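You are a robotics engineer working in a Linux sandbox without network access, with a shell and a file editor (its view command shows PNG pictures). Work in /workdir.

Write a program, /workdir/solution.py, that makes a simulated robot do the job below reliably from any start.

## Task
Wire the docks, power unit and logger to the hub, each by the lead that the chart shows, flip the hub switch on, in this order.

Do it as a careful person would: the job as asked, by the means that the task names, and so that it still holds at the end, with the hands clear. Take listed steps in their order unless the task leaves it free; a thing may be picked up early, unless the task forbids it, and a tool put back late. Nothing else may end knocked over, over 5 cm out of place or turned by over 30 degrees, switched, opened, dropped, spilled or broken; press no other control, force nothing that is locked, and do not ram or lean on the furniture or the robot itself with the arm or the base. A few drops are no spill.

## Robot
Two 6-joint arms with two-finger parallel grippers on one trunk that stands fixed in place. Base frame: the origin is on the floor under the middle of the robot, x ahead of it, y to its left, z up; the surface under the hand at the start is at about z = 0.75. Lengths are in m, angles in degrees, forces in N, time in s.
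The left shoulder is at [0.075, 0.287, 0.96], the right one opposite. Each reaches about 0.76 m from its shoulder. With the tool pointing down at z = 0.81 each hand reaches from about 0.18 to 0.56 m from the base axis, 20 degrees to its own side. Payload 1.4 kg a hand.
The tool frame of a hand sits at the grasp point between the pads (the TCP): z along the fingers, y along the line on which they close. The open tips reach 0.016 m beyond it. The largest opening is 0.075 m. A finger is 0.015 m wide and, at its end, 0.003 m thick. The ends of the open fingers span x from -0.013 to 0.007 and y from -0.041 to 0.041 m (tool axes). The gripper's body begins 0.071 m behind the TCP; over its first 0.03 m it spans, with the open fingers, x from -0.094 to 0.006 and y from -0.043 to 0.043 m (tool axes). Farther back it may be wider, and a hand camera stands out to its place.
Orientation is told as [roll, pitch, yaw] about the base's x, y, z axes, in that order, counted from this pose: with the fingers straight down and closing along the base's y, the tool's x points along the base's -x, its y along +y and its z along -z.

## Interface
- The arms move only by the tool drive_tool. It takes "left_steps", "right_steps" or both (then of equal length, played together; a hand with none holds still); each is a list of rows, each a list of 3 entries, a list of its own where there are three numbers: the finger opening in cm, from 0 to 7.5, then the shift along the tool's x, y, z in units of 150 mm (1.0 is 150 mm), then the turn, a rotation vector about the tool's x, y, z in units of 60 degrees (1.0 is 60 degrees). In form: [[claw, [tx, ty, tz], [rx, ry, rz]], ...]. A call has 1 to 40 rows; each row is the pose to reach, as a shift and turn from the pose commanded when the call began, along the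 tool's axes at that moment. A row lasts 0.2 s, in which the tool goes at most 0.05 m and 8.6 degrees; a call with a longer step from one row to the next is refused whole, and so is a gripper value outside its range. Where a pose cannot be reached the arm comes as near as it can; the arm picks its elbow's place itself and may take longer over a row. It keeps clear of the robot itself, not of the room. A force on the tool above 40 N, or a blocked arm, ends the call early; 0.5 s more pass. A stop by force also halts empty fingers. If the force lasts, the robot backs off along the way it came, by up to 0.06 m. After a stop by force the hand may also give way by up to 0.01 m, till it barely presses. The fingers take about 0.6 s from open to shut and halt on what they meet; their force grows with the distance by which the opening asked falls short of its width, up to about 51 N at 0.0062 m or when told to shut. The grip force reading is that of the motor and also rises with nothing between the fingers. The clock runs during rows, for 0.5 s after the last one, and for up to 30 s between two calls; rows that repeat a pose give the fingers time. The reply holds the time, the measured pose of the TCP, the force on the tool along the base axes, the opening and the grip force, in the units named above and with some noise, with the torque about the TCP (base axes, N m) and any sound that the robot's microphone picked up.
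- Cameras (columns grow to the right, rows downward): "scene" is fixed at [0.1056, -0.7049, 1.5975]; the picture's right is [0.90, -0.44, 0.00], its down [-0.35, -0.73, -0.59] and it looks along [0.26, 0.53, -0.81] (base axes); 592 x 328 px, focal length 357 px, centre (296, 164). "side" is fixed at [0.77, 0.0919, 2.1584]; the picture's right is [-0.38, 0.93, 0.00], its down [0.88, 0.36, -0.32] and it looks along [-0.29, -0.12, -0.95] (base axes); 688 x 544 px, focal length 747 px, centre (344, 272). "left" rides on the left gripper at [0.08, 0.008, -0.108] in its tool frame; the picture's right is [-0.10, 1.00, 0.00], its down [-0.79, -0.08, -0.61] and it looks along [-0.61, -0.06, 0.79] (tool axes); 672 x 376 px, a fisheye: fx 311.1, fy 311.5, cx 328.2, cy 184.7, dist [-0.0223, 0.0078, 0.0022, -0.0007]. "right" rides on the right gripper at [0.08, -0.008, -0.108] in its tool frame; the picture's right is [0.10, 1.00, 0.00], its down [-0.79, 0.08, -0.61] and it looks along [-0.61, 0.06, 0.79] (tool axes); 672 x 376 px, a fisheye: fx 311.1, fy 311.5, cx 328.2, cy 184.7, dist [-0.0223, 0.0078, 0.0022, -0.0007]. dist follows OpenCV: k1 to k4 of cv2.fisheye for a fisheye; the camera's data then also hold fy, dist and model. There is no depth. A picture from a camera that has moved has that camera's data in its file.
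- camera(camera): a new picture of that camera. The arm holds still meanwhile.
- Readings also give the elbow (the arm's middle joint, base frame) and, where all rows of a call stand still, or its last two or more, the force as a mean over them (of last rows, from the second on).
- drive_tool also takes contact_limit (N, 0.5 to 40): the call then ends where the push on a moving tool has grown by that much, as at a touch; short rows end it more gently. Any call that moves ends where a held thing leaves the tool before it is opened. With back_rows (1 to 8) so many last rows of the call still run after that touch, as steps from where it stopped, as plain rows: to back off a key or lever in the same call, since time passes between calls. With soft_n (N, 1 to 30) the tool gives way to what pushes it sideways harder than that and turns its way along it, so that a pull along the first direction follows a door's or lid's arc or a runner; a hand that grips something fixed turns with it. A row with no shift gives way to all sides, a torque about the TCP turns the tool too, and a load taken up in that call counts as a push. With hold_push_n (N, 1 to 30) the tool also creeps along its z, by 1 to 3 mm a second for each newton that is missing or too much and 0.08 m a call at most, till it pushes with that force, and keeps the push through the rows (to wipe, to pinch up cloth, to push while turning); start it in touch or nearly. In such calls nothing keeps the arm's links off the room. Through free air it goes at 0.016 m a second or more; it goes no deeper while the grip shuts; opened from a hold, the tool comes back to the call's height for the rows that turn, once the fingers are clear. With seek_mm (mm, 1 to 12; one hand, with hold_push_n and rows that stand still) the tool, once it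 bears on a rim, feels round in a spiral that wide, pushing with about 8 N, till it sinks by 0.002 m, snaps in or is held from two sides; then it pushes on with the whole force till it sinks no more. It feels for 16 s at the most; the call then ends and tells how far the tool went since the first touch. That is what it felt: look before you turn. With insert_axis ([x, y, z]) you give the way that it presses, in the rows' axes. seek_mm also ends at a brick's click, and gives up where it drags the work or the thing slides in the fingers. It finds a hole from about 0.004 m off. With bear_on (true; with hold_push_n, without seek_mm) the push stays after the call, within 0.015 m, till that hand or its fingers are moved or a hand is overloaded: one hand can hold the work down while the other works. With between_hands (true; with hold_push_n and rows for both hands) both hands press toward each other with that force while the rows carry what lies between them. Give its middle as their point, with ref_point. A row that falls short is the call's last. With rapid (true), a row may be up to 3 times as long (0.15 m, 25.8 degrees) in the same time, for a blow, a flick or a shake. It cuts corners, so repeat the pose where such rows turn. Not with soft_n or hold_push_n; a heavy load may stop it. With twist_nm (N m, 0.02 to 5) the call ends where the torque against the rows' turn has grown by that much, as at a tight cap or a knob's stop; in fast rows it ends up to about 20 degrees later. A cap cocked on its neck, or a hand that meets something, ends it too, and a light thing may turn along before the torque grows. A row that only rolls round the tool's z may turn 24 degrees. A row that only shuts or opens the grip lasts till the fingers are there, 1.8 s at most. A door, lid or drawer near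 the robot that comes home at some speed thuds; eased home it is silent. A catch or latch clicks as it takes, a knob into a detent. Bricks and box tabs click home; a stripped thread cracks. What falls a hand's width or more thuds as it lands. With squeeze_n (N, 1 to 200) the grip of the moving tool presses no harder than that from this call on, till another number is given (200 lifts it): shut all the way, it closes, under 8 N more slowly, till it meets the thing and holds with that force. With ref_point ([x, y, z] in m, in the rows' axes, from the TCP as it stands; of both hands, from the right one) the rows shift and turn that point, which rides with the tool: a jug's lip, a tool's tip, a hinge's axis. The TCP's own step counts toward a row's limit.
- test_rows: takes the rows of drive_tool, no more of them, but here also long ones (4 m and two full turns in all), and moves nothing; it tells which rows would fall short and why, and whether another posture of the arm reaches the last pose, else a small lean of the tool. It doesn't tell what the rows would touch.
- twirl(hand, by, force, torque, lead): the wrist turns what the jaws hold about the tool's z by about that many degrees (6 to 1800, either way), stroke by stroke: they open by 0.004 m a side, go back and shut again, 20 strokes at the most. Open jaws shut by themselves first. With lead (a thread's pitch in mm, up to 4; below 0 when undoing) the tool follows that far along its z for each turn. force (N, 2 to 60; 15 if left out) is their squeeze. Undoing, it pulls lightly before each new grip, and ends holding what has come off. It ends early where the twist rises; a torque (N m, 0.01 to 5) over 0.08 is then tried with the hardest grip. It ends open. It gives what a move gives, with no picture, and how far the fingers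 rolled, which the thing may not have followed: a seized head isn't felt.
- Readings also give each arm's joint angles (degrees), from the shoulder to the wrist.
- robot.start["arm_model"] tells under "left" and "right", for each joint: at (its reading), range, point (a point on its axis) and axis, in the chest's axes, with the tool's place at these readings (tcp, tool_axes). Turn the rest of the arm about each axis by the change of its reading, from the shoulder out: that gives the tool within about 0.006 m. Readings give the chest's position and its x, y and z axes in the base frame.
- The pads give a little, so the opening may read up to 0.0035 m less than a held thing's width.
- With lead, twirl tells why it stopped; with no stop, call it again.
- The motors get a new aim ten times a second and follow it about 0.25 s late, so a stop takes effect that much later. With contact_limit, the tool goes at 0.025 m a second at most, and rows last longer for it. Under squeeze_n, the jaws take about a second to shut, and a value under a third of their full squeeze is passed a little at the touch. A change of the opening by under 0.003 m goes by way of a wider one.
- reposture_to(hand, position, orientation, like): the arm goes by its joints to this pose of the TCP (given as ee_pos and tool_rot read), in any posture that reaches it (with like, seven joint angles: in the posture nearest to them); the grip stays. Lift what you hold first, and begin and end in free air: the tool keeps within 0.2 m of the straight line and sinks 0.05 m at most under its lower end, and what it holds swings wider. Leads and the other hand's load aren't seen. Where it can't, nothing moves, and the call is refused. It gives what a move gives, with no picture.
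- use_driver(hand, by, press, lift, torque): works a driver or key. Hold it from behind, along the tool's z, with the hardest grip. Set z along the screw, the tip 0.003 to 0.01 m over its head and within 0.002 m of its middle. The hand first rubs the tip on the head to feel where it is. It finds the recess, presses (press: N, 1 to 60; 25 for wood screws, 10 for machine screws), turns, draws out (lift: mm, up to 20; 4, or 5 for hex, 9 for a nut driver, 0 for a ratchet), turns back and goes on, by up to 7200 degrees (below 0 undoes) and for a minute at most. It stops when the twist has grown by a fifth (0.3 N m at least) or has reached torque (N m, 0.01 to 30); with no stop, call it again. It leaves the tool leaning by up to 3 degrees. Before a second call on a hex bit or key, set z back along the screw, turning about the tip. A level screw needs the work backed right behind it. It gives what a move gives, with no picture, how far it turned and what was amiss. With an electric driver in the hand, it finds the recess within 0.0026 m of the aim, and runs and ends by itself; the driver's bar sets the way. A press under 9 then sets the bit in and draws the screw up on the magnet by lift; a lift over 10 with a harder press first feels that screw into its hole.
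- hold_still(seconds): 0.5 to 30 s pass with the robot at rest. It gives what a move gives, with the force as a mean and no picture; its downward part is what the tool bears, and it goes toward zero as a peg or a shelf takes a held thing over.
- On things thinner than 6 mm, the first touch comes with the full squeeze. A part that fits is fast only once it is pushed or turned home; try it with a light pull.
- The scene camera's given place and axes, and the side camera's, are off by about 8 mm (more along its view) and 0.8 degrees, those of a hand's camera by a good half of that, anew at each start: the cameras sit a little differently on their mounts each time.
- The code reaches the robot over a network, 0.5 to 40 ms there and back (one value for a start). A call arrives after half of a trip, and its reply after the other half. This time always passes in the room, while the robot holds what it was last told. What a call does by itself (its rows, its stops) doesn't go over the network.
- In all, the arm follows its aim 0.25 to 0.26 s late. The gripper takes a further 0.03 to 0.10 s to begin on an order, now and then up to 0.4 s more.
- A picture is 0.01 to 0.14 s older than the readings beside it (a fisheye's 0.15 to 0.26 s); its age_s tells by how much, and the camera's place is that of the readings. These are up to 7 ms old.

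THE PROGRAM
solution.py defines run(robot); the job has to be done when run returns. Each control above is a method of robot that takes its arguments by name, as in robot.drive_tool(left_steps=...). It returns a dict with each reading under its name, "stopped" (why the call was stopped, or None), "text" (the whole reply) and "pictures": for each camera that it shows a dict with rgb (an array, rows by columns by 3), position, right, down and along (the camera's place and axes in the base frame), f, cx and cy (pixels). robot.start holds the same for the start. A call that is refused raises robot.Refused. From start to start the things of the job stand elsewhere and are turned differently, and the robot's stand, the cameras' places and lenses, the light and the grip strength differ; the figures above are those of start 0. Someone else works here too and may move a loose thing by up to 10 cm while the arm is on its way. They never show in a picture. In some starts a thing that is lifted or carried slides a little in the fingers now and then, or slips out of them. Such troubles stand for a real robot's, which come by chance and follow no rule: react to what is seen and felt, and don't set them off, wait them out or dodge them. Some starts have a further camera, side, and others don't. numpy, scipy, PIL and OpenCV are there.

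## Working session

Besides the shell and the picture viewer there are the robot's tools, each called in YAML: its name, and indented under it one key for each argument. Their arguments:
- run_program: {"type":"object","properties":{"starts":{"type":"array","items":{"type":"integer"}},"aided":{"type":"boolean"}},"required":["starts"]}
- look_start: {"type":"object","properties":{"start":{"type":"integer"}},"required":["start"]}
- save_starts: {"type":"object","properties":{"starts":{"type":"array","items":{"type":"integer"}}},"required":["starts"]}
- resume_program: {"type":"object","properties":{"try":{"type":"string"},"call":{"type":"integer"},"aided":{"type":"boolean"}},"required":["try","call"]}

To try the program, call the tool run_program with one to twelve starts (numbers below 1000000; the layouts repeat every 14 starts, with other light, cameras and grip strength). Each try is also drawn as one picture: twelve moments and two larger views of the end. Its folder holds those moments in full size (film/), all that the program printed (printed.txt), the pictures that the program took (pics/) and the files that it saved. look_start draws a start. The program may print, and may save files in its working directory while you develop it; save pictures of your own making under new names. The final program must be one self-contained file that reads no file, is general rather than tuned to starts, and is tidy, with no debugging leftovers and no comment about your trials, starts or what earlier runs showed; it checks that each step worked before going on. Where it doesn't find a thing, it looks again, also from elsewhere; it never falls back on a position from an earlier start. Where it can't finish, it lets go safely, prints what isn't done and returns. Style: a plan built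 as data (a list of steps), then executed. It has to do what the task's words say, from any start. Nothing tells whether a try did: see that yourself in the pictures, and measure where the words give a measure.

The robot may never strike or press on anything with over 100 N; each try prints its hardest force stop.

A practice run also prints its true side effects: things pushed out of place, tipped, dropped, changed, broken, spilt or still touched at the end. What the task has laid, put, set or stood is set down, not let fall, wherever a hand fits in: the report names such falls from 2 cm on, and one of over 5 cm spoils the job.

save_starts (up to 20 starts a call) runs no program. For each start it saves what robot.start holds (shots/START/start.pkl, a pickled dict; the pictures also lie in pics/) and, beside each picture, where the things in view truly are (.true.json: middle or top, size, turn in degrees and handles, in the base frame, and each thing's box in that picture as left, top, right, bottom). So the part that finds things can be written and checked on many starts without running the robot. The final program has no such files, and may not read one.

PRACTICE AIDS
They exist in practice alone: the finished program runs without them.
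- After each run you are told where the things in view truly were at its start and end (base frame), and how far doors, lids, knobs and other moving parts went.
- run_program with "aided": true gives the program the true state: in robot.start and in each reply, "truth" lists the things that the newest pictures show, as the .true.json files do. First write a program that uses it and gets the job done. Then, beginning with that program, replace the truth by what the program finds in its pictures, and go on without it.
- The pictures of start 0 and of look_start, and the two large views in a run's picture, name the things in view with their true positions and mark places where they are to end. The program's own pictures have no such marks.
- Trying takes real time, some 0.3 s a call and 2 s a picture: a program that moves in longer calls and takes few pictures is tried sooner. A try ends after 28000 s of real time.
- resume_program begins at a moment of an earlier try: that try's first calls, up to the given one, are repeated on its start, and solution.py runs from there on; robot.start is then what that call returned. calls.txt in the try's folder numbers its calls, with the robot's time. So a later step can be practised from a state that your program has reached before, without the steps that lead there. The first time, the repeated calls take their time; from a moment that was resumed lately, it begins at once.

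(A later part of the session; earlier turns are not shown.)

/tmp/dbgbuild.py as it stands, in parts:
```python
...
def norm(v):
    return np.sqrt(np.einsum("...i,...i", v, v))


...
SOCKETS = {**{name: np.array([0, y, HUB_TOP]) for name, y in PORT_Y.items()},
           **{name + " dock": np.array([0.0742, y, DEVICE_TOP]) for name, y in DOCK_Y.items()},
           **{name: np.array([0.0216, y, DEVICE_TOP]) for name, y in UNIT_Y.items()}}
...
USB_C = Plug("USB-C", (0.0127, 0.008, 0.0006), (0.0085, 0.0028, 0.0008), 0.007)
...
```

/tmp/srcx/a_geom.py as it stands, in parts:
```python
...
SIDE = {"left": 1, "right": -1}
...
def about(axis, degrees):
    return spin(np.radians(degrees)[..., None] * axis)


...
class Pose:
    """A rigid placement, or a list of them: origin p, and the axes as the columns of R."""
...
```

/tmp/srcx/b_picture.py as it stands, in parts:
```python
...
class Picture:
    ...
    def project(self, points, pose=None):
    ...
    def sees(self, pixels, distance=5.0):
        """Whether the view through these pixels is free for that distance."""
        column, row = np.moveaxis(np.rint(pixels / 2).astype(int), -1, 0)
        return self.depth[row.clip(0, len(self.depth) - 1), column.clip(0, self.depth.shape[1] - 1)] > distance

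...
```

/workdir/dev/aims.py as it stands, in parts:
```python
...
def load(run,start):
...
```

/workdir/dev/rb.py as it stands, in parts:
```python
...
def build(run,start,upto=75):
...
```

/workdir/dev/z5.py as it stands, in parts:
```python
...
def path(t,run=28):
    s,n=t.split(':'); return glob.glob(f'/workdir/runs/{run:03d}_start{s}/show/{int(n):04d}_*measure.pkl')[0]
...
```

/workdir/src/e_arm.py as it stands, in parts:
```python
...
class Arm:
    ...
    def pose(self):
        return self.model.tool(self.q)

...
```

```bash
cd /workdir; sed -n 1,160p src/c_bench.py
```

```text
# ---------------------------------------------------------------- the devices
# The bench frame lies on the table under the middle of the hub's row of sockets, with x
# toward the docks. The devices are screwed down in one set; where it stands is found by sight.

WORK_AREA = np.array([0.46, -0.07, 0.75])  # in the base frame: the search for the bench begins here
BEVEL = 0.0015
DOCK_Y = {"red": 0.15, "yellow": 0.05, "green": -0.05, "blue": -0.15}
UNIT_Y = {"power unit": 0.276, "logger": -0.276}
PORT_Y = {"POWER": 0.085, "1": 0.051, "2": 0.017, "3": -0.017, "4": -0.051, "DATA": -0.085}
HUB_TOP, DEVICE_TOP = 0.0268, 0.0257
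HOUSINGS = np.array([[-0.0375, -0.1296, 0, 0.0237, 0.1296, HUB_TOP]]
                    + [[0.0551, y - 0.0368, 0, 0.0935, y + 0.0368, DEVICE_TOP] for y in DOCK_Y.values()]
                    + [[-0.0038, y - 0.0375, 0, 0.1056, y + 0.0375, DEVICE_TOP] for y in UNIT_Y.values()])
MICE = np.array([[0.097, y - 0.037, 0, 0.212, y + 0.037, 0.045] for y in DOCK_Y.values()])
DEVICES = np.vstack([HOUSINGS, MICE])
SOCKETS = {**{name: np.array([0, y, HUB_TOP]) for name, y in PORT_Y.items()},
           **{name + " dock": np.array([0.0742, y, DEVICE_TOP]) for name, y in DOCK_Y.items()},
           **{name: np.array([0.0216, y, DEVICE_TOP]) for name, y in UNIT_Y.items()}}
MOUTHS = {"power unit": (0.0055, 0.0055), "logger": (0.0126, 0.0086),
          **{name + " dock": (0.0102, 0.0048) for name in DOCK_Y}}
MOUTH_RISE = 0.001  # a socket's dark mouth is seen this much above the housing's rounded edges
HOUSING_PAINT = ["black", *DOCK_Y, "white", "white"]
KNOB = np.array([-0.02, -0.122, 0, 0.012, -0.108, 0.041])
KNOB_ON, KNOB_TRAVEL = np.array([0, -0.115, 0.041]), 0.013 * X  # the middle of its top, and its way from OFF to there
CHART = np.array([0.21, -0.22, 0, 0.4, 0.22, 0.3])
SHADE = np.array([-0.042, -0.135, 0, 0.06, 0.135, 0.001]), np.array([0.03, -0.19, 0, 0.21, 0.19, 0.001])
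MAINS_CORDS = np.array([[0.105, y - 0.016, 0, 0.16, y + 0.016, 0.015] for y in UNIT_Y.values()])
FIXTURES = np.vstack([DEVICES, KNOB, CHART, *SHADE, MAINS_CORDS])
FIXTURE_PAINT = ([[paint] for paint in HOUSING_PAINT] + [[paint, "white", "black"] for paint in DOCK_Y]
                 + [["red", "yellow"], list(PAINT)] + [["black"]] * 4)


def housing_edges():
    """Short pieces of the housings' edges: middle, half length, both faces' normals, weight."""
    pieces = []

    def add(start, end, first, second, weight):
        start, end = (np.array(p) - BEVEL * (first + second) for p in (start, end))
        trim = 0.004 * unit(end - start)
        start, end = start + trim, end - trim
        count = max(1, round(norm(end - start) / 0.018))
        for k in range(count):
            step = (end - start) / count
            pieces.append([*(start + step * (k + 0.5)), *step / 2, *first, *second, weight])

    for (x0, y0, _, x1, y1, top), paint in zip(HOUSINGS, HOUSING_PAINT):
        add((x0, y0, 0), (x0, y1, 0), -Z, -X, 0.3)
        for x, ahead in ((x0, -X), (x1, X)):
            add((x, y0, top), (x, y1, top), Z, ahead, 1)
        for y, aside in ((y0, -Y), (y1, Y)):
            add((x0, y, top), (x1, y, top), Z, aside, 1)
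            add((x0, y, 0), (x0, y, top), aside, -X, 1)
            if paint not in DOCK_Y:
                add((x1, y, 0), (x1, y, top), aside, X, 1)
    return np.array(pieces)


EDGES = housing_edges()


def hidden(points, eye, boxes):
    """Which points these boxes hide from the eye."""
    ray = (eye - points)[:, None] + 1e-9
    a, b = (boxes[:, :3] + 0.002 - points[:, None]) / ray, (boxes[:, 3:] - 0.002 - points[:, None]) / ray
    enter, leave = np.minimum(a, b).max(-1), np.maximum(a, b).min(-1)
    return ((leave > enter) & (leave > 0) & (enter < 1)).any(1)


def visible_edges(picture):
    middle, half, first, second = np.split(EDGES[:, :12], 4, 1)
    view = unit(picture.pose.p - middle)
    facing = np.column_stack([(view * first).sum(1), (view * second).sum(1)])
    crease = facing.min(1) > 0
    out = unit(np.cross(half, view))
    out *= np.sign((out * (first + second)).sum(1))[:, None]
    out[crease] = unit(first + second)[crease]
    points = middle + BEVEL * out
    runs = picture.project(points[:, None] + half[:, None] * np.linspace(-0.8, 0.8, 7)[:, None])
    along = runs[:, -1] - runs[:, 0]
    keep = ((facing.max(1) > 0) & (np.abs(facing).min(1) > 0.12) & ~hidden(points, picture.pose.p, DEVICES)
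            & (norm(along) > 3) & picture.sees(runs, norm(points - picture.pose.p)[:, None]).all(1))
    weight = EDGES[:, 12] * np.where(crease, 0.6, 1)
    return points[keep], runs[keep], unit(along[keep] @ [[0, 1], [-1, 0]]), weight[keep]


def fit_camera(picture, guess, doubt, reaches):
    """Moves the camera until the housings' edges fall on the picture's.

    guess and doubt are its pose and covariance beforehand. Returns how many pieces agree, what
    share of those in view they are, and the information matrix of what was seen.
    """
    prior = np.linalg.inv(doubt)
    for reach in reaches:
        points, runs, normals, weight = visible_edges(picture)
        if len(points) < 8:
            return 0, 0.0, np.zeros((6, 6))
        offsets, strength = picture.edge_offsets(runs, normals, reach)
        found = runs[:, 3] + normals * offsets[:, None]
        weight = weight * np.minimum(strength / 0.12, 1) * (strength > 0.04)

        def misfit(pose):
            return ((picture.project(points, pose) - found) * normals).sum(1)

        for scale in np.array([0.6, 0.6, 0.3, 0.3]) * reach:
            miss = misfit(picture.pose)
            moved = picture.pose.nudged(1e-5 * np.eye(6)).inv() @ points
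            slope = (dot(picture.project(moved, Pose()) - found, normals) - miss).T / 1e-5
            w = weight / (scale * (1 + (miss / scale) ** 2)) ** 2
            information = slope.T @ (slope * w[:, None])
            pull = slope.T @ (w * miss) + prior @ picture.pose.minus(guess)
            picture.pose = picture.pose.nudged(-np.linalg.solve(information + prior, pull))
    agree = int(((np.abs(misfit(picture.pose)) < 0.8) & (weight > 0)).sum())
    return agree, agree / len(points), information


def centre_on_mouth(picture, socket, obstacle):
    """Turns the camera until the socket's mouth falls on its place.

    Returns whether the mouth was seen past the obstacle, which is given by its corners.
    """
    middle, half = SOCKETS[socket] + MOUTH_RISE * Z, np.array([*MOUTHS.get(socket, (0, 0)), 0]) / 2
    sight = middle - picture.pose.p
    grid = np.array([[x, y, 0] for x in np.linspace(-1, 1, 7) for y in np.linspace(-1, 1, 7)])
    mouth, box = middle + 0.85 * half * grid, np.concatenate([obstacle.min(0) - 0.002, obstacle.max(0) + 0.002])
    inside, ring = picture.project(mouth), picture.project(middle + (half + 0.004) * grid[np.abs(grid).max(1) == 1])
    if (socket not in MOUTHS or unit(sight)[2] > -0.17 or hidden(mouth, picture.pose.p, box[None]).any()
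            or not picture.sees(ring, norm(sight) - 0.015).all()):
        return False
    unlike = np.minimum(norm(picture.log - np.median(picture.sample(ring), 0)), 1.2)
    shifts = 0.25 * np.stack(np.meshgrid(range(-18, 19), range(-18, 19)), -1).reshape(-1, 1, 2)
    contrast = picture.sample(inside + shifts, unlike).mean(1) - 1.5 * picture.sample(ring + shifts, unlike).mean(1)
    best = (contrast - 0.003 * dot(shifts, shifts)[:, 0]).argmax()
    picture.mouth = shifts[best, 0], contrast[best]  #D
    if contrast[best] < 0.05 or np.abs(shifts[best]).max() > 4.4:
        return False
    turn = shortest_turn(picture.ray(picture.project(middle) + shifts[best, 0]), unit(sight))
    picture.pose = Pose(picture.pose.p, turn.as_matrix() @ picture.pose.R)
    return True


def match_bench(picture, doubt):
    """Moves the camera until the housings' tops fall on their colours; returns how well they do."""
    shares = np.array([[a, b, 1] for a in (0.1, 0.5, 0.9) for b in np.linspace(0.05, 0.95, 6)])
    points = (HOUSINGS[:, None, :3] + shares * (HOUSINGS[:, None, 3:] - HOUSINGS[:, None, :3])).reshape(-1, 3)
    tints = np.repeat([TINT[paint] for paint in HOUSING_PAINT], len(shares), 0)
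    tones = hues(picture.log)
    tones -= np.median(tones[::2, ::2][picture.depth > 5], 0)

    def score(twists, _):
        pixels = picture.project(picture.pose.nudged(twists).inv() @ points, Pose())
        match = np.minimum(dot(picture.sample(pixels, tones), tints) / dot(tints, tints), 0.8) - 0.3
        return 3 * (match * picture.sees(pixels)).sum(-1)

    twist, best = anneal(score, doubt, 14, first=20000)
    picture.pose = picture.pose.nudged(twist)
    return best
```

```bash
cd /workdir/dev; cat > yk.py <<'E'
import sys,glob,os,cv2,json,numpy as np
# crops of a base-frame point in the late hand pictures of a try
run=sys.argv[1]; P=np.array(eval(sys.argv[2])); lo=int(sys.argv[3]); ims=[]
for f in sorted(glob.glob(f'/workdir/runs/{run}/pics/*.png'),key=lambda f:int(os.path.basename(f).split('_')[0])):
    n=int(os.path.basename(f).split('_')[0])
    if n<lo: continue
    d=json.load(open(f[:-4]+'.json'))
    if 'dist' not in d: continue
    v=P-d['position']; c=np.array([v@d['right'],v@d['down'],v@d['along']])
    if c[2]<0.03 or np.linalg.norm(v)>0.3: continue
    px=cv2.fisheye.projectPoints(c[None,None],np.zeros(3),np.zeros(3),np.array([[d['f'],0,d['cx']],[0,d['fy'],d['cy']],[0,0,1]]),np.array(d['dist']))[0][0,0]
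    if not(40<px[0]<630 and 20<px[1]<356): continue
    sc=3*np.linalg.norm(v)/0.2
    im=cv2.warpAffine(cv2.imread(f),np.float32([[sc,0,160-px[0]*sc],[0,sc,160-px[1]*sc]]),(320,320),flags=cv2.INTER_CUBIC)
    cv2.putText(im,os.path.basename(f),(3,14),0,0.5,(0,255,255),1); ims.append(im)
ims=[ims[i] for i in np.unique(np.linspace(0,len(ims)-1,12).round().astype(int))]
while len(ims)%4: ims.append(ims[0]*0)
cv2.imwrite('/workdir/view/a.png',np.vstack([np.hstack(ims[i:i+4]) for i in range(0,len(ims),4)]))
E
python3 yk.py 041_start105 "[0.606,-0.087,0.785]" 300
```

```text
(no output)
```

View /workdir/view/a.png

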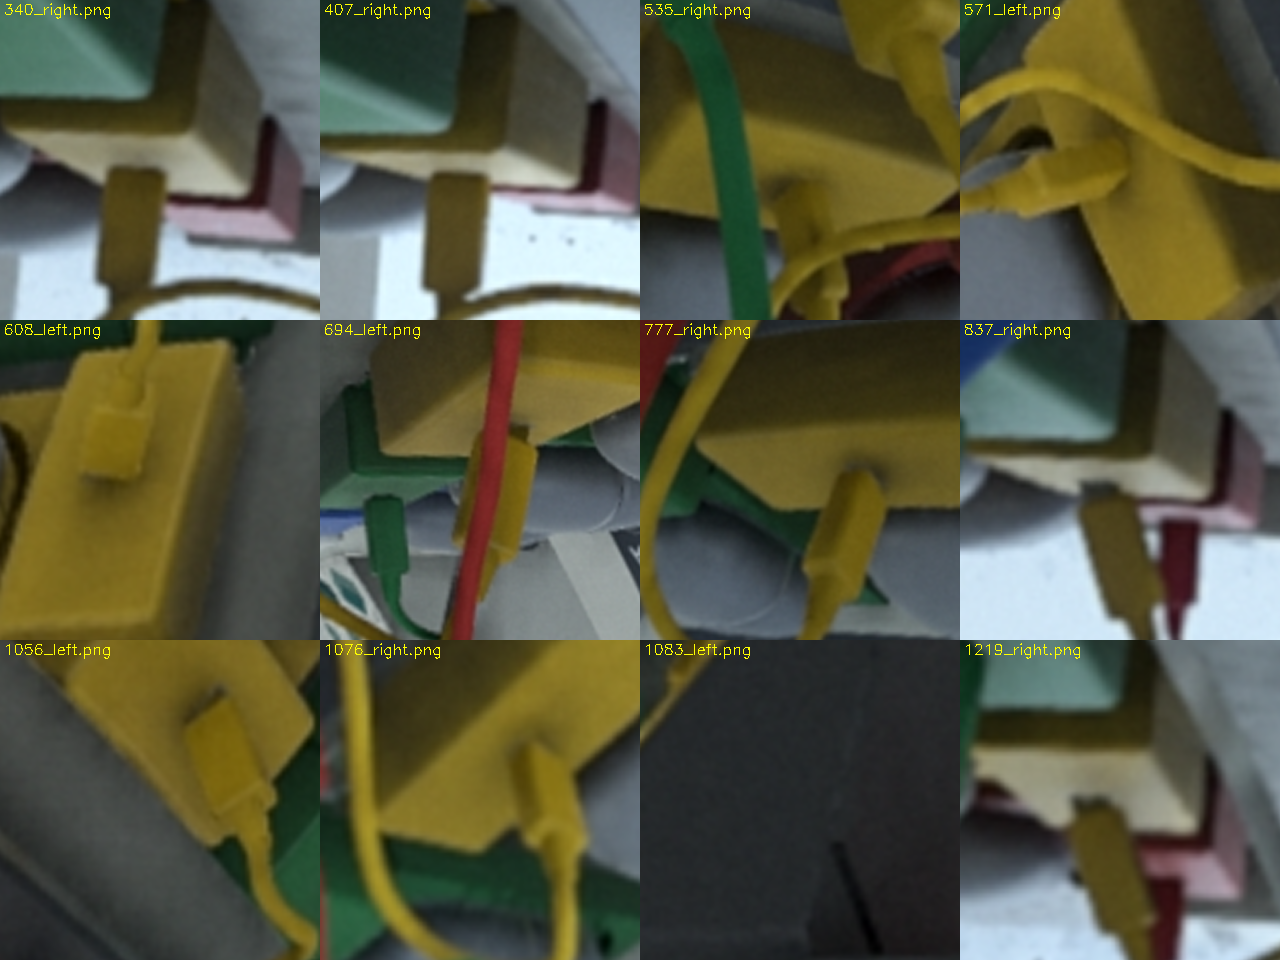

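```bash
cd /workdir/runs/039_start31; ls . show glance 2>/dev/null | head -40; cat printed.txt | cut -c1-250; cat notes.txt | cut -c1-220 | head -50; tail -32 solution.py
```

```text
.:
calls.txt
film
film.png
glance
log.pkl
notes.txt
pics
printed.txt
show
solution.py
state_5_667.pkl

glance:
0658_unplugged.png
0664_hanging.png

show:
0645_001_take.pkl
0645_001_take.png
seated 5 calls 667 time 596 cpu 6 MB 159
[640 563s] ===== 0 unplug red dock
[640 563s] unplug red dock left 3.8
[640 563s] right way out 0 0 [0. 0.]
[640 563s] right travel [-190.1 -284.8  252.2] 44 2.1 [0. 0.] 0.0
[642 566s] left way out 0 0 [0. 0.]
[642 566s] left travel [ 33.6 150.   99.3] 46 3.4 [0.  1.4] 1.4
[650 575s] left settle [-2.1  1.6 -1.1] [-0.5  0.9 -0.4] [ 0.04  0.16 -0.4   0.02 -0.02 -0.06]
[654 579s] left settle [ 0.5 -0.3  1.1] [ 0.3 -0.5  0.9] [-0.    0.29 -0.42  0.12 -0.03  0.18]
[655 581s] gap in socket 6.8 51.5
[657 584s]    robot: heard: pop
[658 584s] lay out [ 0.  51.  61.8] [-140.    41.7    0. ] -1.7 [ 0.93  0.34 -0.1 ]
[658 584s] left travel [-108.6   58.2  330.3] 71 2.5 [0.3 0.3] 0.3
[660 590s]    robot: heard: pop
    rig.readings.update(d['readings'])
    if planner: job.planner=Planner(rig)
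    rig.lead,job.arches=d.get('lead',NOWHERE),d.get('arches',{})
    for s,(c,n,far,seat,*fast) in d['seated'].items():
        l=Load(rig,c,PLUGS[n],[s]); l.far=far; l.fast=bool(fast and fast[0]); job.seated[s]=l,Pose(*seat)
    job.note_obstacles()
def develop(robot,steps=range(99),resume=None,until=99):
    job=Job(robot); UNTIL[0]=until
    if resume:
        f=glob.glob(f'/workdir/runs/{resume[0]}/state_*_{resume[1]}.pkl')[0]; restore(job,f); COUNT[0]=resume[1]
    for k in steps:
        if k>=len(PLAN): break
        step,*arguments=PLAN[k]; note('=====',k,step,*arguments[:1])
        try:
            getattr(job,step)(*arguments)
            if k==0: save_state(job)
        except SystemExit: break
        except Exception as e:
            note('FAILED',traceback.format_exc()[-1200:] if not isinstance(e,Trouble) else e); print('failed at',k,e); glance(job.rig,'failed'); job.rig.lead=NOWHERE
            job.ends=[e for e in job.ends if e[2] in job.seated]
            try: job.empty_hands()
            except Exception as e: note('FAILED again',e)
        if job.holder: break
    import resource; print('seated',len(job.seated),'calls',COUNT[0],'time',round(time.time()-T0),'cpu',round(time.process_time()),'MB',resource.getrusage(0).ru_maxrss//1024)
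_jinit=Job.__init__
def _ji(self,robot):
    if 'left' not in robot.start.get('pictures',{}): robot.start['pictures']=Fake(0).start['pictures']
    _jinit(self,robot)
Job.__init__=_ji
def run(robot):
    PLAN[:]=[("unplug","red dock")]
    develop(robot,steps=[0],resume=("038_start31",640))
```

```bash
cd /workdir; cat src/d_plug.py
```

```text
# ---------------------------------------------------------------- the plugs
# A plug's frame lies in the face of its body from which the metal end stands out. z points
# to the tip, x along the wide side.

BODY = 0.025
MIDDLE = np.array([0, 0, -BODY / 2])
CORD_END = np.array([0, 0, -0.035])
CORD = 0.29
PAD_GIVE = 0.001
END_FOR_END = Pose(2 * MIDDLE, about(Y, 180))


def prism_edges(width, thickness, bevel, z0, z1, taper=1.0):
    """The edges of a bevelled bar: both ends, and the normals of the faces on the left and right."""
    x, y = width / 2, thickness / 2
    ring = np.array([[x, y - bevel, 0], [x - bevel, y, 0], [bevel - x, y, 0], [-x, y - bevel, 0]])
    ring, after = np.vstack([ring, -ring]), np.roll(np.arange(8), -1)
    low, high = taper * ring + z0 * Z, ring + z1 * Z
    faces, caps = unit(np.cross(low[after] - low, high - low)), np.tile(Z, (8, 1))
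    return np.concatenate([np.stack(edges, 1) for edges in ((low[after], high[after], faces, faces[after]),
                                                            (high, high[after], caps, faces),
                                                            (low, low[after], faces, -caps))])


class Plug:
    """A kind of plug: width, thickness and bevel of its body and its metal end, and that end's length."""

    def __init__(self, name, body, metal, length):
        self.name, self.size, self.tip, self.round = name, np.array(body[:2]), length * Z, body[0] == body[1]
        parts = [prism_edges(*body, -BODY, 0), prism_edges(0.007, 0.007, 0.002, CORD_END[2], -BODY, 0.65),
                 prism_edges(*metal, 0, length)]
        self.edges, self.part = np.concatenate(parts), np.repeat([0, 1, 2], 24)
        self.corners, self.ends = np.unique(self.edges[:, :2].reshape(-1, 3).round(6), axis=0, return_inverse=True)
        self.crease = (np.abs(self.edges[:, 2:, 1]).max(1) > 0.9) & (self.part == 0) & (not self.round)
        self.body = np.array([[*-self.size / 2, -BODY], [*self.size / 2, 0]])
        self.metal = np.array([[x * metal[0], 0, z * length] for x in (-0.3, 0, 0.3) for z in (0.2, 0.4, 0.6, 0.85)])

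    def misfit(self, gap):
        """How ill a gap of the fingers fits the body's width and thickness. A barrel may be held by its corners."""
        miss = gap + PAD_GIVE - self.size
        return np.abs(miss - np.clip(miss, 0, 0.0035 * self.round))


USB_A = Plug("USB-A", (0.0158, 0.0086, 0.0007), (0.012, 0.0045, 0.0003), 0.0095)
USB_C = Plug("USB-C", (0.0127, 0.008, 0.0006), (0.0085, 0.0028, 0.0008), 0.007)
USB_B = Plug("USB-B", (0.015, 0.0123, 0.0008), (0.012, 0.008, 0.002), 0.012)
BARREL = Plug("barrel", (0.0107, 0.0107, 0.0031), (0.0053, 0.0053, 0.0015), 0.010)


class View:
    """A picture made ready to judge poses of a plug near a place, in the frame that origin is the pose of.

    In a hand's shade a white plug looks like the table. There only what is unlike the tone at the place counts.
    """

    def __init__(self, picture, colour, place, origin=Pose(), slack=0.0007, in_hand=False):
        self.picture, self.camera = picture, origin.inv() @ picture.pose
        self.distance = norm(place - self.camera.p)
        scale = picture.focal[0] / self.distance
        self.slack = slack * scale
        size = picture.log.shape[1::-1]
        behind, covered = (cv2.resize(mask.astype(np.uint8), size, interpolation=cv2.INTER_NEAREST) > 0
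                           for mask in (picture.behind[colour], picture.depth < self.distance + 0.01))
        if in_hand and colour == "white":
            pixels = picture.project(place + RANDOM.normal(0, 0.003, (200, 3)), self.camera)
            free, tones = picture.sees(pixels, self.distance + 0.01), hues(picture.log)
            tones -= np.median(picture.sample(pixels[free] if free.sum() > 10 else pixels, tones), 0)
            like = -0.5 * np.clip(np.maximum(np.abs(tones[..., 2]) / 0.2 - 0.8, norm(tones[..., :2]) / 0.2 - 0.7), 0, 1)
        else:
            like = picture.likeness(colour) - 0.5
            block = np.ones((int(0.012 * scale) * 2 + 3,) * 2, np.uint8)
            behind |= cv2.morphologyEx((like > -0.2).astype(np.uint8), cv2.MORPH_OPEN, block) > 0
        known = ~np.where(like > 0, behind, covered)
        self.like = like * known
        self.weight, self.vivid = 0.1 if colour == "white" else 0.2, colour in DOCK_Y
        amounts = np.dstack([self.like, known, np.ones_like(like)])
        self.sums = (np.cumsum(amounts, 1) - amounts / 2).astype(np.float32)
        self.layers = np.dstack([picture.log, ~covered]).astype(np.float32)

    def evidence(self, plug, poses, shifts=0.0, blur=1.0):
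        """For each pose, of what is in view: colour in the outline, area, colour on the metal, sharp and all edges."""
        seen = self.camera.inv() @ poses
        eye = seen.inv().p
        corners, metal = ((self.picture.project(seen @ points, Pose()) + shifts).astype(np.float32)
                          for points in (plug.corners, plug.metal))
        left, right = (eye @ plug.edges[:, k].T > dot(plug.edges[:, 0], plug.edges[:, k]) for k in (2, 3))
        pose, edge = np.nonzero(((left != right) | left & plug.crease) & (seen.p[:, 2:] > 0.08))
        start = corners[pose, plug.ends[2 * edge]]
        run, outline = corners[pose, plug.ends[2 * edge + 1]] - start, right[pose, edge] * 1.0 - left[pose, edge]
        pixels = start[:, None] + run[:, None] * np.linspace(0.1, 0.9, 5, dtype=np.float32)[:, None]

        def total(amount):
            return np.bincount(pose, amount, len(poses))

        middles = np.where([True, False], corners.mean(1)[pose, None], pixels)
        across = self.picture.sample(pixels, self.sums) - self.picture.sample(middles, self.sums)
        inside, plastic = outline * run[:, 1] * across.mean(1).T, plug.part[edge] < 2
        crossings = (plug.body[:, None, None] - plug.metal) / (eye[:, None] - plug.metal + 1e-9)
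        enter, leave = crossings.min(0).max(-1), crossings.max(0).min(-1)
        before, behind = (leave > enter) & (enter < 0), (leave > enter) & (enter > 0)
        like = self.picture.sample(metal, self.like)
        stray = (before * like + self.vivid * ~behind * np.maximum(like, 0)).mean(1) * total(inside[2] * ~plastic)
        aside = (blur * unit(run)[:, None, ::-1] * [1, -1]).astype(np.float32)
        one, two = (self.picture.sample(pixels + s * aside, self.layers) for s in (1, -1))
        free = one[..., 3] * two[..., 3]
        contrast = norm(np.einsum("nkc,nk->nc", (one - two)[..., :3], free)) / (free.sum(1) + 0.1)
        shown = np.where(outline != 0, 1, 0.4) * np.where(plastic, 1, 1 - behind.mean(1)[pose])
        length = shown * norm(run) * free.mean(1)
        return (total(inside[0] * plastic), total(inside[1] * plastic), stray,
                total(length * contrast / (contrast + 0.2 * blur)), total(length))

    def score(self, plug, poses, shifts=0.0, blur=1.0):
        colour, _, stray, sharp, length = self.evidence(plug, poses, shifts, blur)
        return self.weight * (colour - stray) + 0.6 * (sharp - 0.3 * length)

    def agreement(self, plug, pose):
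        """How well the colour fills the outline, from -1 to 1, and how sharp the edges are, from 0 to 1."""
        shifts = 0.5 * np.stack(np.meshgrid(range(-4, 5), range(-4, 5)), -1).reshape(-1, 1, 2)
        poses = pose.shifted(np.zeros((len(shifts), 3)))
        best = self.score(plug, poses, shifts).argmax()
        colour, area, _, sharp, length = (amount[best] for amount in self.evidence(plug, poses, shifts))
        return 2 * colour / max(area, 30), sharp / max(length, 30)


def fit_plug(plug, views, guess, spread, extra=lambda poses: 0, rounds=14, count=250):
    """The plug's pose near the guess, and its score.

    spread is the doubt of the body's middle along the plug's axes, and about them in degrees.
    """
    def poses(v):
        turn = spin(v[..., 3:6])
        return guess @ Pose(v[..., :3] + MIDDLE - turn @ MIDDLE, turn)

    def score(v, progress):
        tried = poses(v)
        return extra(tried) + sum(view.score(plug, tried, v[:, None, 6 + 2 * k:8 + 2 * k], max(1, 2.5 - 2.5 * progress))
                                  for k, view in enumerate(views))

    turns = np.radians(spread[3:]) * [1, 1, 0.01 if plug.round else 1]
    spread = np.concatenate([spread[:3], turns, np.repeat([view.slack for view in views], 2)])
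    best, points = anneal(score, np.diag(spread ** 2), rounds, count, 3 * count)
    return poses(best), points


def resting(plug):
    """A score for lying on the table, most likely flat."""
    def score(poses):
        low = (poses @ plug.corners)[..., 2].min(-1)
        rolled = np.minimum(np.abs(poses.x[:, 2]), np.abs(poses.y[:, 2]) + 0.08) * (not plug.round)
        tipped = np.hypot(poses.z[:, 2], rolled)
        flat = np.exp(-(tipped / 0.1) ** 2 - (low / 0.002) ** 2)
        return 8 * flat - (np.minimum(low, 0) / 0.001) ** 2 - 2 * np.tanh(low / 0.01)
    return score


def fit_resting(plug, views, starts):
    """The pose and score of a loose plug near one of these starts, whichever way it is rolled."""
    def best_of(poses):
        fits = [fit_plug(plug, views, pose, [0.002, 0.002, 0.002, 8, 8, 20], resting(plug), 12, 150) for pose in poses]
        return max(fits, key=lambda fit: fit[1])

    first = best_of([*starts, starts[-1] @ END_FOR_END])
    if plug.round:
        return first
    return max(first, best_of(first[0] @ Pose(R=about(Z, roll)) for roll in (50, 90, 130)), key=lambda fit: fit[1])


def search_plugs(plug, colour, pictures, allowed, most):
    """Plugs of this colour in pictures from above, the likeliest first, each as score and pose."""
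    yaws, heights = np.meshgrid(np.arange(0, 360, 20), [plug.size[1] / 2, 0.016, 0.032, 0.05, 0.075, 0.105])
    turns = about(Z, yaws.ravel()) @ about(X, np.where(heights.ravel() > 0.01, 112, 90))
    views = [View(picture, colour, picture.pose.p * [1, 1, 0.1], slack=0.0012) for picture in pictures]
    seeds = []
    for view, picture in zip(views, pictures):
        blobs = uniform_filter(np.maximum(view.like, 0), 7) - uniform_filter(picture.likeness(colour), 25) / 2
        rows, columns = np.nonzero((blobs == maximum_filter(blobs, 15)) & (blobs > 0.03))
        rays = picture.ray(np.column_stack([columns, rows])[np.argsort(-blobs[rows, columns])])
        ranges = (picture.pose.p[2] - heights.ravel()) / np.maximum(-rays[:, 2:], 0.01)
        spots = picture.pose.p + rays[:, None] * ranges[..., None]
        for spot in spots[allowed(spots).any(1)][:12]:
            poses = Pose(spot - turns @ MIDDLE, turns)[allowed(spot)]
            scores = resting(plug)(poses) + sum(view.score(plug, poses, blur=2) for view in views)
            seeds.append((scores.max(), poses[scores.argmax()]))
    found = []
    for _, seed in sorted(seeds, key=lambda s: -s[0]):
        if len(found) < most and all(norm(seed @ MIDDLE - pose @ MIDDLE) > 0.015 for _, pose in found):
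            fits = [fit_plug(plug, views, start, [0.003, 0.004, 0.003, 12, 12, 20], resting(plug), 9, 150)[::-1]
                    for start in (seed, seed @ END_FOR_END)]
            found.append(max(fits, key=lambda fit: fit[0]))
    return sorted(found, key=lambda fit: -fit[0])


def slack_lead(start, out, end, into):
    """Points along a lead that leaves its two ends in these directions."""
    t, reach = np.linspace(0, 1, 30)[:, None], np.linspace(0.02, 0.25, 24)[:, None, None]
    curves = ((1 - t) ** 3 * start + 3 * t * (1 - t) ** 2 * (start + reach * out)
              + 3 * t * t * (1 - t) * (end + reach * into) + t ** 3 * end)
    curves[..., 2] = np.maximum(curves[..., 2], 0.002)
    return curves[np.abs(norm(np.diff(curves, axis=1)).sum(1) - CORD).argmin()]


def trace_lead(curve, colour, pictures):
    """Bends the curve onto the lead in these pictures."""
    t = np.linspace(0, np.pi, len(curve))[:, None]
    bumps, maps = np.sin(t * [1, 2, 3]) * np.sin(t) ** 0.7, []
    for picture in pictures:
        view = View(picture, colour, curve.mean(0))
        away = cv2.distanceTransform((view.like < 0.01).astype(np.uint8), cv2.DIST_L2, 3)
        maps.append(np.where(view.like == 0, np.minimum(away, 4), away))

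    def score(v, progress):
        curves = curve + bumps @ v.reshape(-1, 3, 3)
        seen = sum(np.exp(-picture.sample(picture.project(curves), away) / (12 - 8 * progress)).sum(-1)
                   for picture, away in zip(pictures, maps))
        stretch = norm(np.diff(curves, axis=1)).sum(1) - CORD
        return seen - (stretch / 0.015) ** 2 + 200 * np.minimum(curves[..., 2], 0).sum(-1)

    bends = anneal(score, np.diag(np.repeat([0.035, 0.02, 0.012], 3) ** 2), 14, 300, 2000)[0]
    return curve + bumps @ bends.reshape(3, 3)
```

save_starts:
  starts: [100,101,102,103,105,106]

```text
shots/100: start.pkl, pics/000_scene.true.json, pics/000_right.true.json, pics/000_left.true.json, pics/000_side.true.json
shots/101: start.pkl, pics/000_scene.true.json, pics/000_right.true.json, pics/000_left.true.json, pics/000_side.true.json
shots/102: start.pkl, pics/000_scene.true.json, pics/000_right.true.json, pics/000_left.true.json, pics/000_side.true.json
shots/103: start.pkl, pics/000_scene.true.json, pics/000_right.true.json, pics/000_left.true.json, pics/000_side.true.json
shots/105: start.pkl, pics/000_scene.true.json, pics/000_right.true.json, pics/000_left.true.json, pics/000_side.true.json
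shots/106: start.pkl, pics/000_scene.true.json, pics/000_right.true.json, pics/000_left.true.json, pics/000_side.true.json
```

```bash
cd /workdir; sed -n 1,214p src/a_geom.py | grep -n "def \|class " ; sed -n '/def turned/,/def /p' src/a_geom.py; sed -n '/def anneal/,/^def /p' src/a_geom.py; ls runs/038_start31/state*; grep -n "red dock\|-----" runs/038_start31/notes.txt | cut -c1-120
```

```text
20:class Trouble(Exception):
24:class Lost(Trouble):
28:class Obstructed(Trouble):
37:def norm(v):
41:def dot(a, b):
45:def unit(v):
50:def spin(vector):
58:def about(axis, degrees):
62:def rotvec(matrix):
66:def shortest_turn(a, b):
71:def wrapped(degrees, whole=360):
75:def degrees_between(a, b):
79:class Pose:
82:    def __init__(self, p=(0, 0, 0), R=np.eye(3)):
89:    def from_axes(p, x, z):
95:    def join(poses):
99:    def __getitem__(self, index):
102:    def __len__(self):
105:    def __matmul__(self, other):
111:    def rotation(self):
114:    def inv(self):
118:    def shifted(self, offset):
121:    def backed(self, distance):
124:    def turned(self, turn, point):
128:    def angle_to(self, other):
131:    def nudged(self, twist):
134:    def minus(self, other):
138:def anneal(score, doubt, rounds=12, count=300, first=None):
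161:def tool_axes(yaw, lean):
166:def box_corners(low, high):
171:class Solid:
174:    def __init__(self, corners, spacing=0.02):
181:    def distance(self, points):
185:    def hit(self, origin, rays, margin=0.0):
194:def box_solid(*box):
198:def box_distance(points, boxes):
208:def ball_distance(points, middles, radii):
    def turned(self, turn, point):
        """Turned about one of its own points; the turn is in the outer axes."""
        return Pose(self @ point - turn @ self.R @ point, turn @ self.R)

    def angle_to(self, other):
def anneal(score, doubt, rounds=12, count=300, first=None):
    """The vector near zero, by the covariance doubt, with the best score; and that score.

    score takes many vectors, and how far the search has come, from 0 to 1.
    """
    prior, spread = np.linalg.inv(doubt), doubt
    middle = top = np.zeros(len(doubt))
    for k in range(rounds):
        tries = RANDOM.multivariate_normal(middle, spread, count if k else first or count, check_valid="ignore")
        tries[:2] = middle, top
        scores = score(tries, k / (rounds - 1)) - 0.5 * dot(tries @ prior, tries)
        best = tries[np.argsort(-scores)[:count // 7]]
        top = best[0]
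        best = best[np.sort(np.argsort(dot((best - top) @ prior, best - top))[:count // 10])]
        weights = np.linspace(1, 0.1, len(best))
        middle = weights @ best / weights.sum()
        spread = 0.2 * spread * (k > 0 or not first) + (weights * (best - top).T) @ (best - top) / weights.sum()
    return top, float(scores.max())


DOWN = np.diag([-1.0, 1.0, -1.0])


def tool_axes(yaw, lean):
runs/038_start31/state_0_63.pkl
runs/038_start31/state_10_1054.pkl
runs/038_start31/state_11_1169.pkl
runs/038_start31/state_12_1260.pkl
runs/038_start31/state_1_155.pkl
runs/038_start31/state_2_285.pkl
runs/038_start31/state_3_366.pkl
runs/038_start31/state_4_447.pkl
runs/038_start31/state_5_536.pkl
runs/038_start31/state_6_640.pkl
runs/038_start31/state_7_727.pkl
runs/038_start31/state_8_841.pkl
runs/038_start31/state_9_928.pkl
65:[63 99s] ----- yellow USB-A 2 False
116:[155 231s] ----- yellow USB-C yellow dock False
184:[285 407s] ----- green USB-A 3 False
232:[366 518s] ----- green USB-C green dock False
275:[447 639s] ----- red USB-A 1 False
323:[536 765s] ----- red USB-C red dock False
387:[640 900s] ----- blue USB-A 4 False
432:[727 1035s] ----- blue USB-C blue dock False
488:[841 1188s] ----- black barrel POWER False
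534:[928 1299s] ----- black barrel power unit False
601:[1054 1448s] ----- white USB-B DATA False
660:[1169 1577s] ----- white USB-B DATA False
```

```bash
cd /workdir/dev; cat > ln.py <<'E'
from rb import *
run,start,lo=sys.argv[1],int(sys.argv[2]),int(sys.argv[3])
job,look=build(run,start)
fs=sorted(glob.glob(f'/workdir/runs/{run}_start{start}/pics/*.png'),key=lambda f:int(os.path.basename(f).split('_')[0]))
for a in job.arms.values(): job.rig.readings[a.hand+'_finger_gap']=0.02
out=[]
for f in fs:
    n=int(os.path.basename(f).split('_')[0])
    if n<lo or f.endswith(('scene.png','side.png')): continue
    hand=f[:-4].split('_')[-1]; o=job.arms[hand].other
    job.rig.readings[o.hand+'_ee_pos']=[0.25,0.45*S.SIDE[o.hand],1.1]
    arm,pic=look(n)
    for c in S.DOCK_Y:
        seat=S.Pose(S.SOCKETS[c+' dock'],S.about(S.Z,0)@S.DOWN)
        seat=seat@S.Pose(R=S.about(S.Z,90)) if abs(seat.x[1])<0.5 and 0 else seat
        mid=seat@S.MIDDLE; d=S.norm(mid-pic.pose.p)
        if d>0.33 or not pic.sees(pic.project(seat@S.USB_C.corners),d-0.02).all(): continue
        out.append((n,c,pic,seat))
pickle.dump([(n,c,p.data,(p.pose.p,p.pose.R),p.depth,p.behind) for n,c,p,s in out],open(f'/tmp/ln_{start}.pkl','wb'))
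print(len(out))
E
grep -n "def seats" -A4 ../src/f_plan.py; sed -n '/^def tool_axes/,/^def box_corners/p' ../src/a_geom.py; cat ../src/b_picture.py | sed -n 1,118p; (time python3 ln.py 041 105 880) 2>&1 | tail -4 & (python3 ln.py 038 31 850) | tail -3; wait
```

```text
107:    def seats(self):
108-        """The plug's poses in the socket."""
109-        return Pose(SOCKETS[self.socket], about(Z, np.arange(0, 360, 15 if self.plug.round else 180)) @ DOWN)
110-
111-    def strike(self, spot, times):
def tool_axes(yaw, lean):
    """Fingers down, then leaned to point toward the heading yaw."""
    return about(Z, yaw) @ about(Y, -lean) @ DOWN


def box_corners(low, high):
# ---------------------------------------------------------------- pictures

PAINT = {"table": (125, 125, 118), "red": (150, 30, 30), "yellow": (180, 140, 25), "green": (25, 100, 45),
         "blue": (30, 60, 150), "white": (170, 170, 165), "black": (44, 46, 54), "orange": (190, 85, 25)}


def hues(log_rgb):
    """Red against green, yellow against blue, and lightness."""
    r, g, b = np.moveaxis(log_rgb, -1, 0)
    return np.stack([r - g, (r + g) / 2 - b, 0.2 * (r + g + b)], -1).astype(np.float32)


TINT = {name: hues(np.log(np.array(rgb) + 12.0) - np.log(np.array(PAINT["table"]) + 12.0))
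        for name, rgb in PAINT.items()}


class Picture:
    """A picture with its lens; pose is the camera's place in the frame worked in."""

    def __init__(self, data):
        self.rgb = np.asarray(data["rgb"])
        axes = np.column_stack([data["right"], data["down"], data["along"]])
        self.given = self.pose = Pose(data["position"], Rotation.from_matrix(axes).as_matrix())
        self.focal = np.array([data["f"], data.get("fy", data["f"])], float)
        self.centre = np.array([data["cx"], data["cy"]], float)
        self.dist = data.get("dist")
        self.log = cv2.GaussianBlur(np.log(self.rgb.astype(np.float32) + 12), (0, 0), 0.7)
        height, width = self.rgb.shape[:2]
        grid = np.stack(np.meshgrid(np.arange(0, width, 2), np.arange(0, height, 2)), -1)
        self.rays = (self.ray(grid) @ self.pose.R).astype(np.float32)
        inside = ((grid > 2) & (grid < [width - 4, height - 4])).all(-1) & (self.rays[..., 2] > 0.53)
        self.depth = np.where(inside, 9, 0).astype(np.float32)
        self.behind = {colour: ~inside for colour in PAINT}
        self.likeness = lru_cache(None)(self.colour_likeness)
        self.tool = None

    def bend(self, angle):
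        a2, k = angle * angle, self.dist
        return 1 + a2 * (k[0] + a2 * (k[1] + a2 * (k[2] + a2 * k[3])))

    def project(self, points, pose=None):
        pose = self.pose if pose is None else pose
        d = (np.asarray(points) - pose.p) @ pose.R
        if self.dist is None:
            return self.centre + self.focal * d[..., :2] / np.maximum(d[..., 2:], 1e-3)
        radius = np.maximum(norm(d[..., :2]), 1e-9)
        angle = np.arctan2(radius, d[..., 2])
        scale = angle * self.bend(np.minimum(angle, 1.4)) / radius
        return self.centre + self.focal * d[..., :2] * scale[..., None]

    def ray(self, pixels):
        m = (np.asarray(pixels, float) - self.centre) / self.focal
        if self.dist is None:
            return unit(np.concatenate([m, np.ones_like(m[..., :1])], -1)) @ self.pose.R.T
        bent = angle = np.maximum(norm(m), 1e-9)[..., None]
        for _ in range(4):
            angle = bent / self.bend(angle)
        return np.concatenate([m / bent * np.sin(angle), np.cos(angle)], -1) @ self.pose.R.T

    def sample(self, pixels, image=None):
        image = self.log if image is None else image
        flat = pixels.reshape(-1, 2).astype(np.float32)
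        grid = np.pad(flat, ((0, 256 - len(flat) % 256), (0, 0))).reshape(-1, 256, 2)
        out = cv2.remap(image, grid, None, cv2.INTER_LINEAR, borderMode=cv2.BORDER_REPLICATE)
        return out.reshape((-1,) + image.shape[2:])[:len(flat)].reshape(pixels.shape[:-1] + image.shape[2:])

    def sees(self, pixels, distance=5.0):
        """Whether the view through these pixels is free for that distance."""
        column, row = np.moveaxis(np.rint(pixels / 2).astype(int), -1, 0)
        return self.depth[row.clip(0, len(self.depth) - 1), column.clip(0, self.depth.shape[1] - 1)] > distance

    def cover(self, solid, place, colours, margin=0.0):
        """Notes that a solid of these colours stands in the view."""
        camera = place.inv() @ self.pose
        pixels = self.project(solid.points, camera)
        low = np.clip(pixels.min(0) / 2 - 12, 0, 9999).astype(int)
        high = np.clip(pixels.max(0) / 2 + 12, 0, 9999).astype(int)
        window = np.s_[low[1]:high[1], low[0]:high[0]]
        depth = solid.hit(camera.p, self.rays[window] @ camera.R.T.astype(np.float32), margin)
        self.depth[window] = np.minimum(self.depth[window], depth)
        for colour in colours:
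            self.behind[colour][window] |= depth < 9

    def colour_likeness(self, colour):
        """For each pixel, from 0 to 1: how much it looks like a lead of this colour."""
        tones = hues(self.log)
        rays = self.rays @ self.pose.R.T
        spot = self.pose.p + rays * self.pose.p[2] / np.maximum(-rays[..., 2:], 1e-3)
        free = self.depth > 5
        table = free & (np.abs(spot[..., 0]) < 0.25) & (np.abs(spot[..., 1]) < 0.5)
        level = np.median(tones[::2, ::2][table if table.sum() > 500 else self.depth > 0], 0)
        plain = np.where(free, tones[::2, ::2, 2], level[2])[::2, ::2]
        plain = cv2.medianBlur(np.clip(128 + 150 * (plain - level[2]), 0, 255).astype(np.uint8), 23)
        light = tones[..., 2] - level[2] - (cv2.resize(plain, tones.shape[1::-1]) - 128.0) / 150
        chroma = tones[..., :2] - level[:2]
        if colour == "black":
            like = -light / 0.3 - 0.4 - 3 * np.maximum(norm(chroma) - 0.25, 0)
        elif colour == "white":
            like = light / 0.12 - 0.1 - 5 * np.maximum(norm(chroma) - 0.15, 0)
        else:
            tint = TINT[colour][:2] / norm(TINT[colour][:2]) ** 2
            like = 2 * chroma @ tint - 2.5 * np.abs(chroma @ [tint[1], -tint[0]]) - 0.15
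        return np.clip(like, 0, 1).astype(np.float32)

    def edge_offsets(self, pixels, normals, reach):
        """How far along its normal each run of pixels lies from an edge, and how clear that is."""
        steps = np.arange(-reach - 1, reach + 1.1, 0.5)
        profile = self.sample(pixels[:, None] + steps[:, None, None] * normals[:, None, None]).mean(2)
        slope, steps = norm(profile[:, 2:] - profile[:, :-2]), steps[1:-1]
        peaks = np.zeros_like(slope)
        peaks[:, 1:-1] = slope[:, 1:-1] * (slope[:, 1:-1] >= np.maximum(slope[:, 2:], slope[:, :-2]))
        best = (np.minimum(peaks, 0.3) * np.exp(-(steps / reach) ** 2)).argmax(1).clip(1, len(steps) - 2)
        rows = np.arange(len(best))
        before, top, after = (slope[rows, best + k] for k in (-1, 0, 1))
        between = np.clip(0.5 * (before - after) / np.minimum(before - 2 * top + after, -1e-6), -1, 1)
        return steps[best] + 0.5 * between, peaks[rows, best]



real	0m24.726s
user	0m23.008s
sys	0m1.185s
20
```

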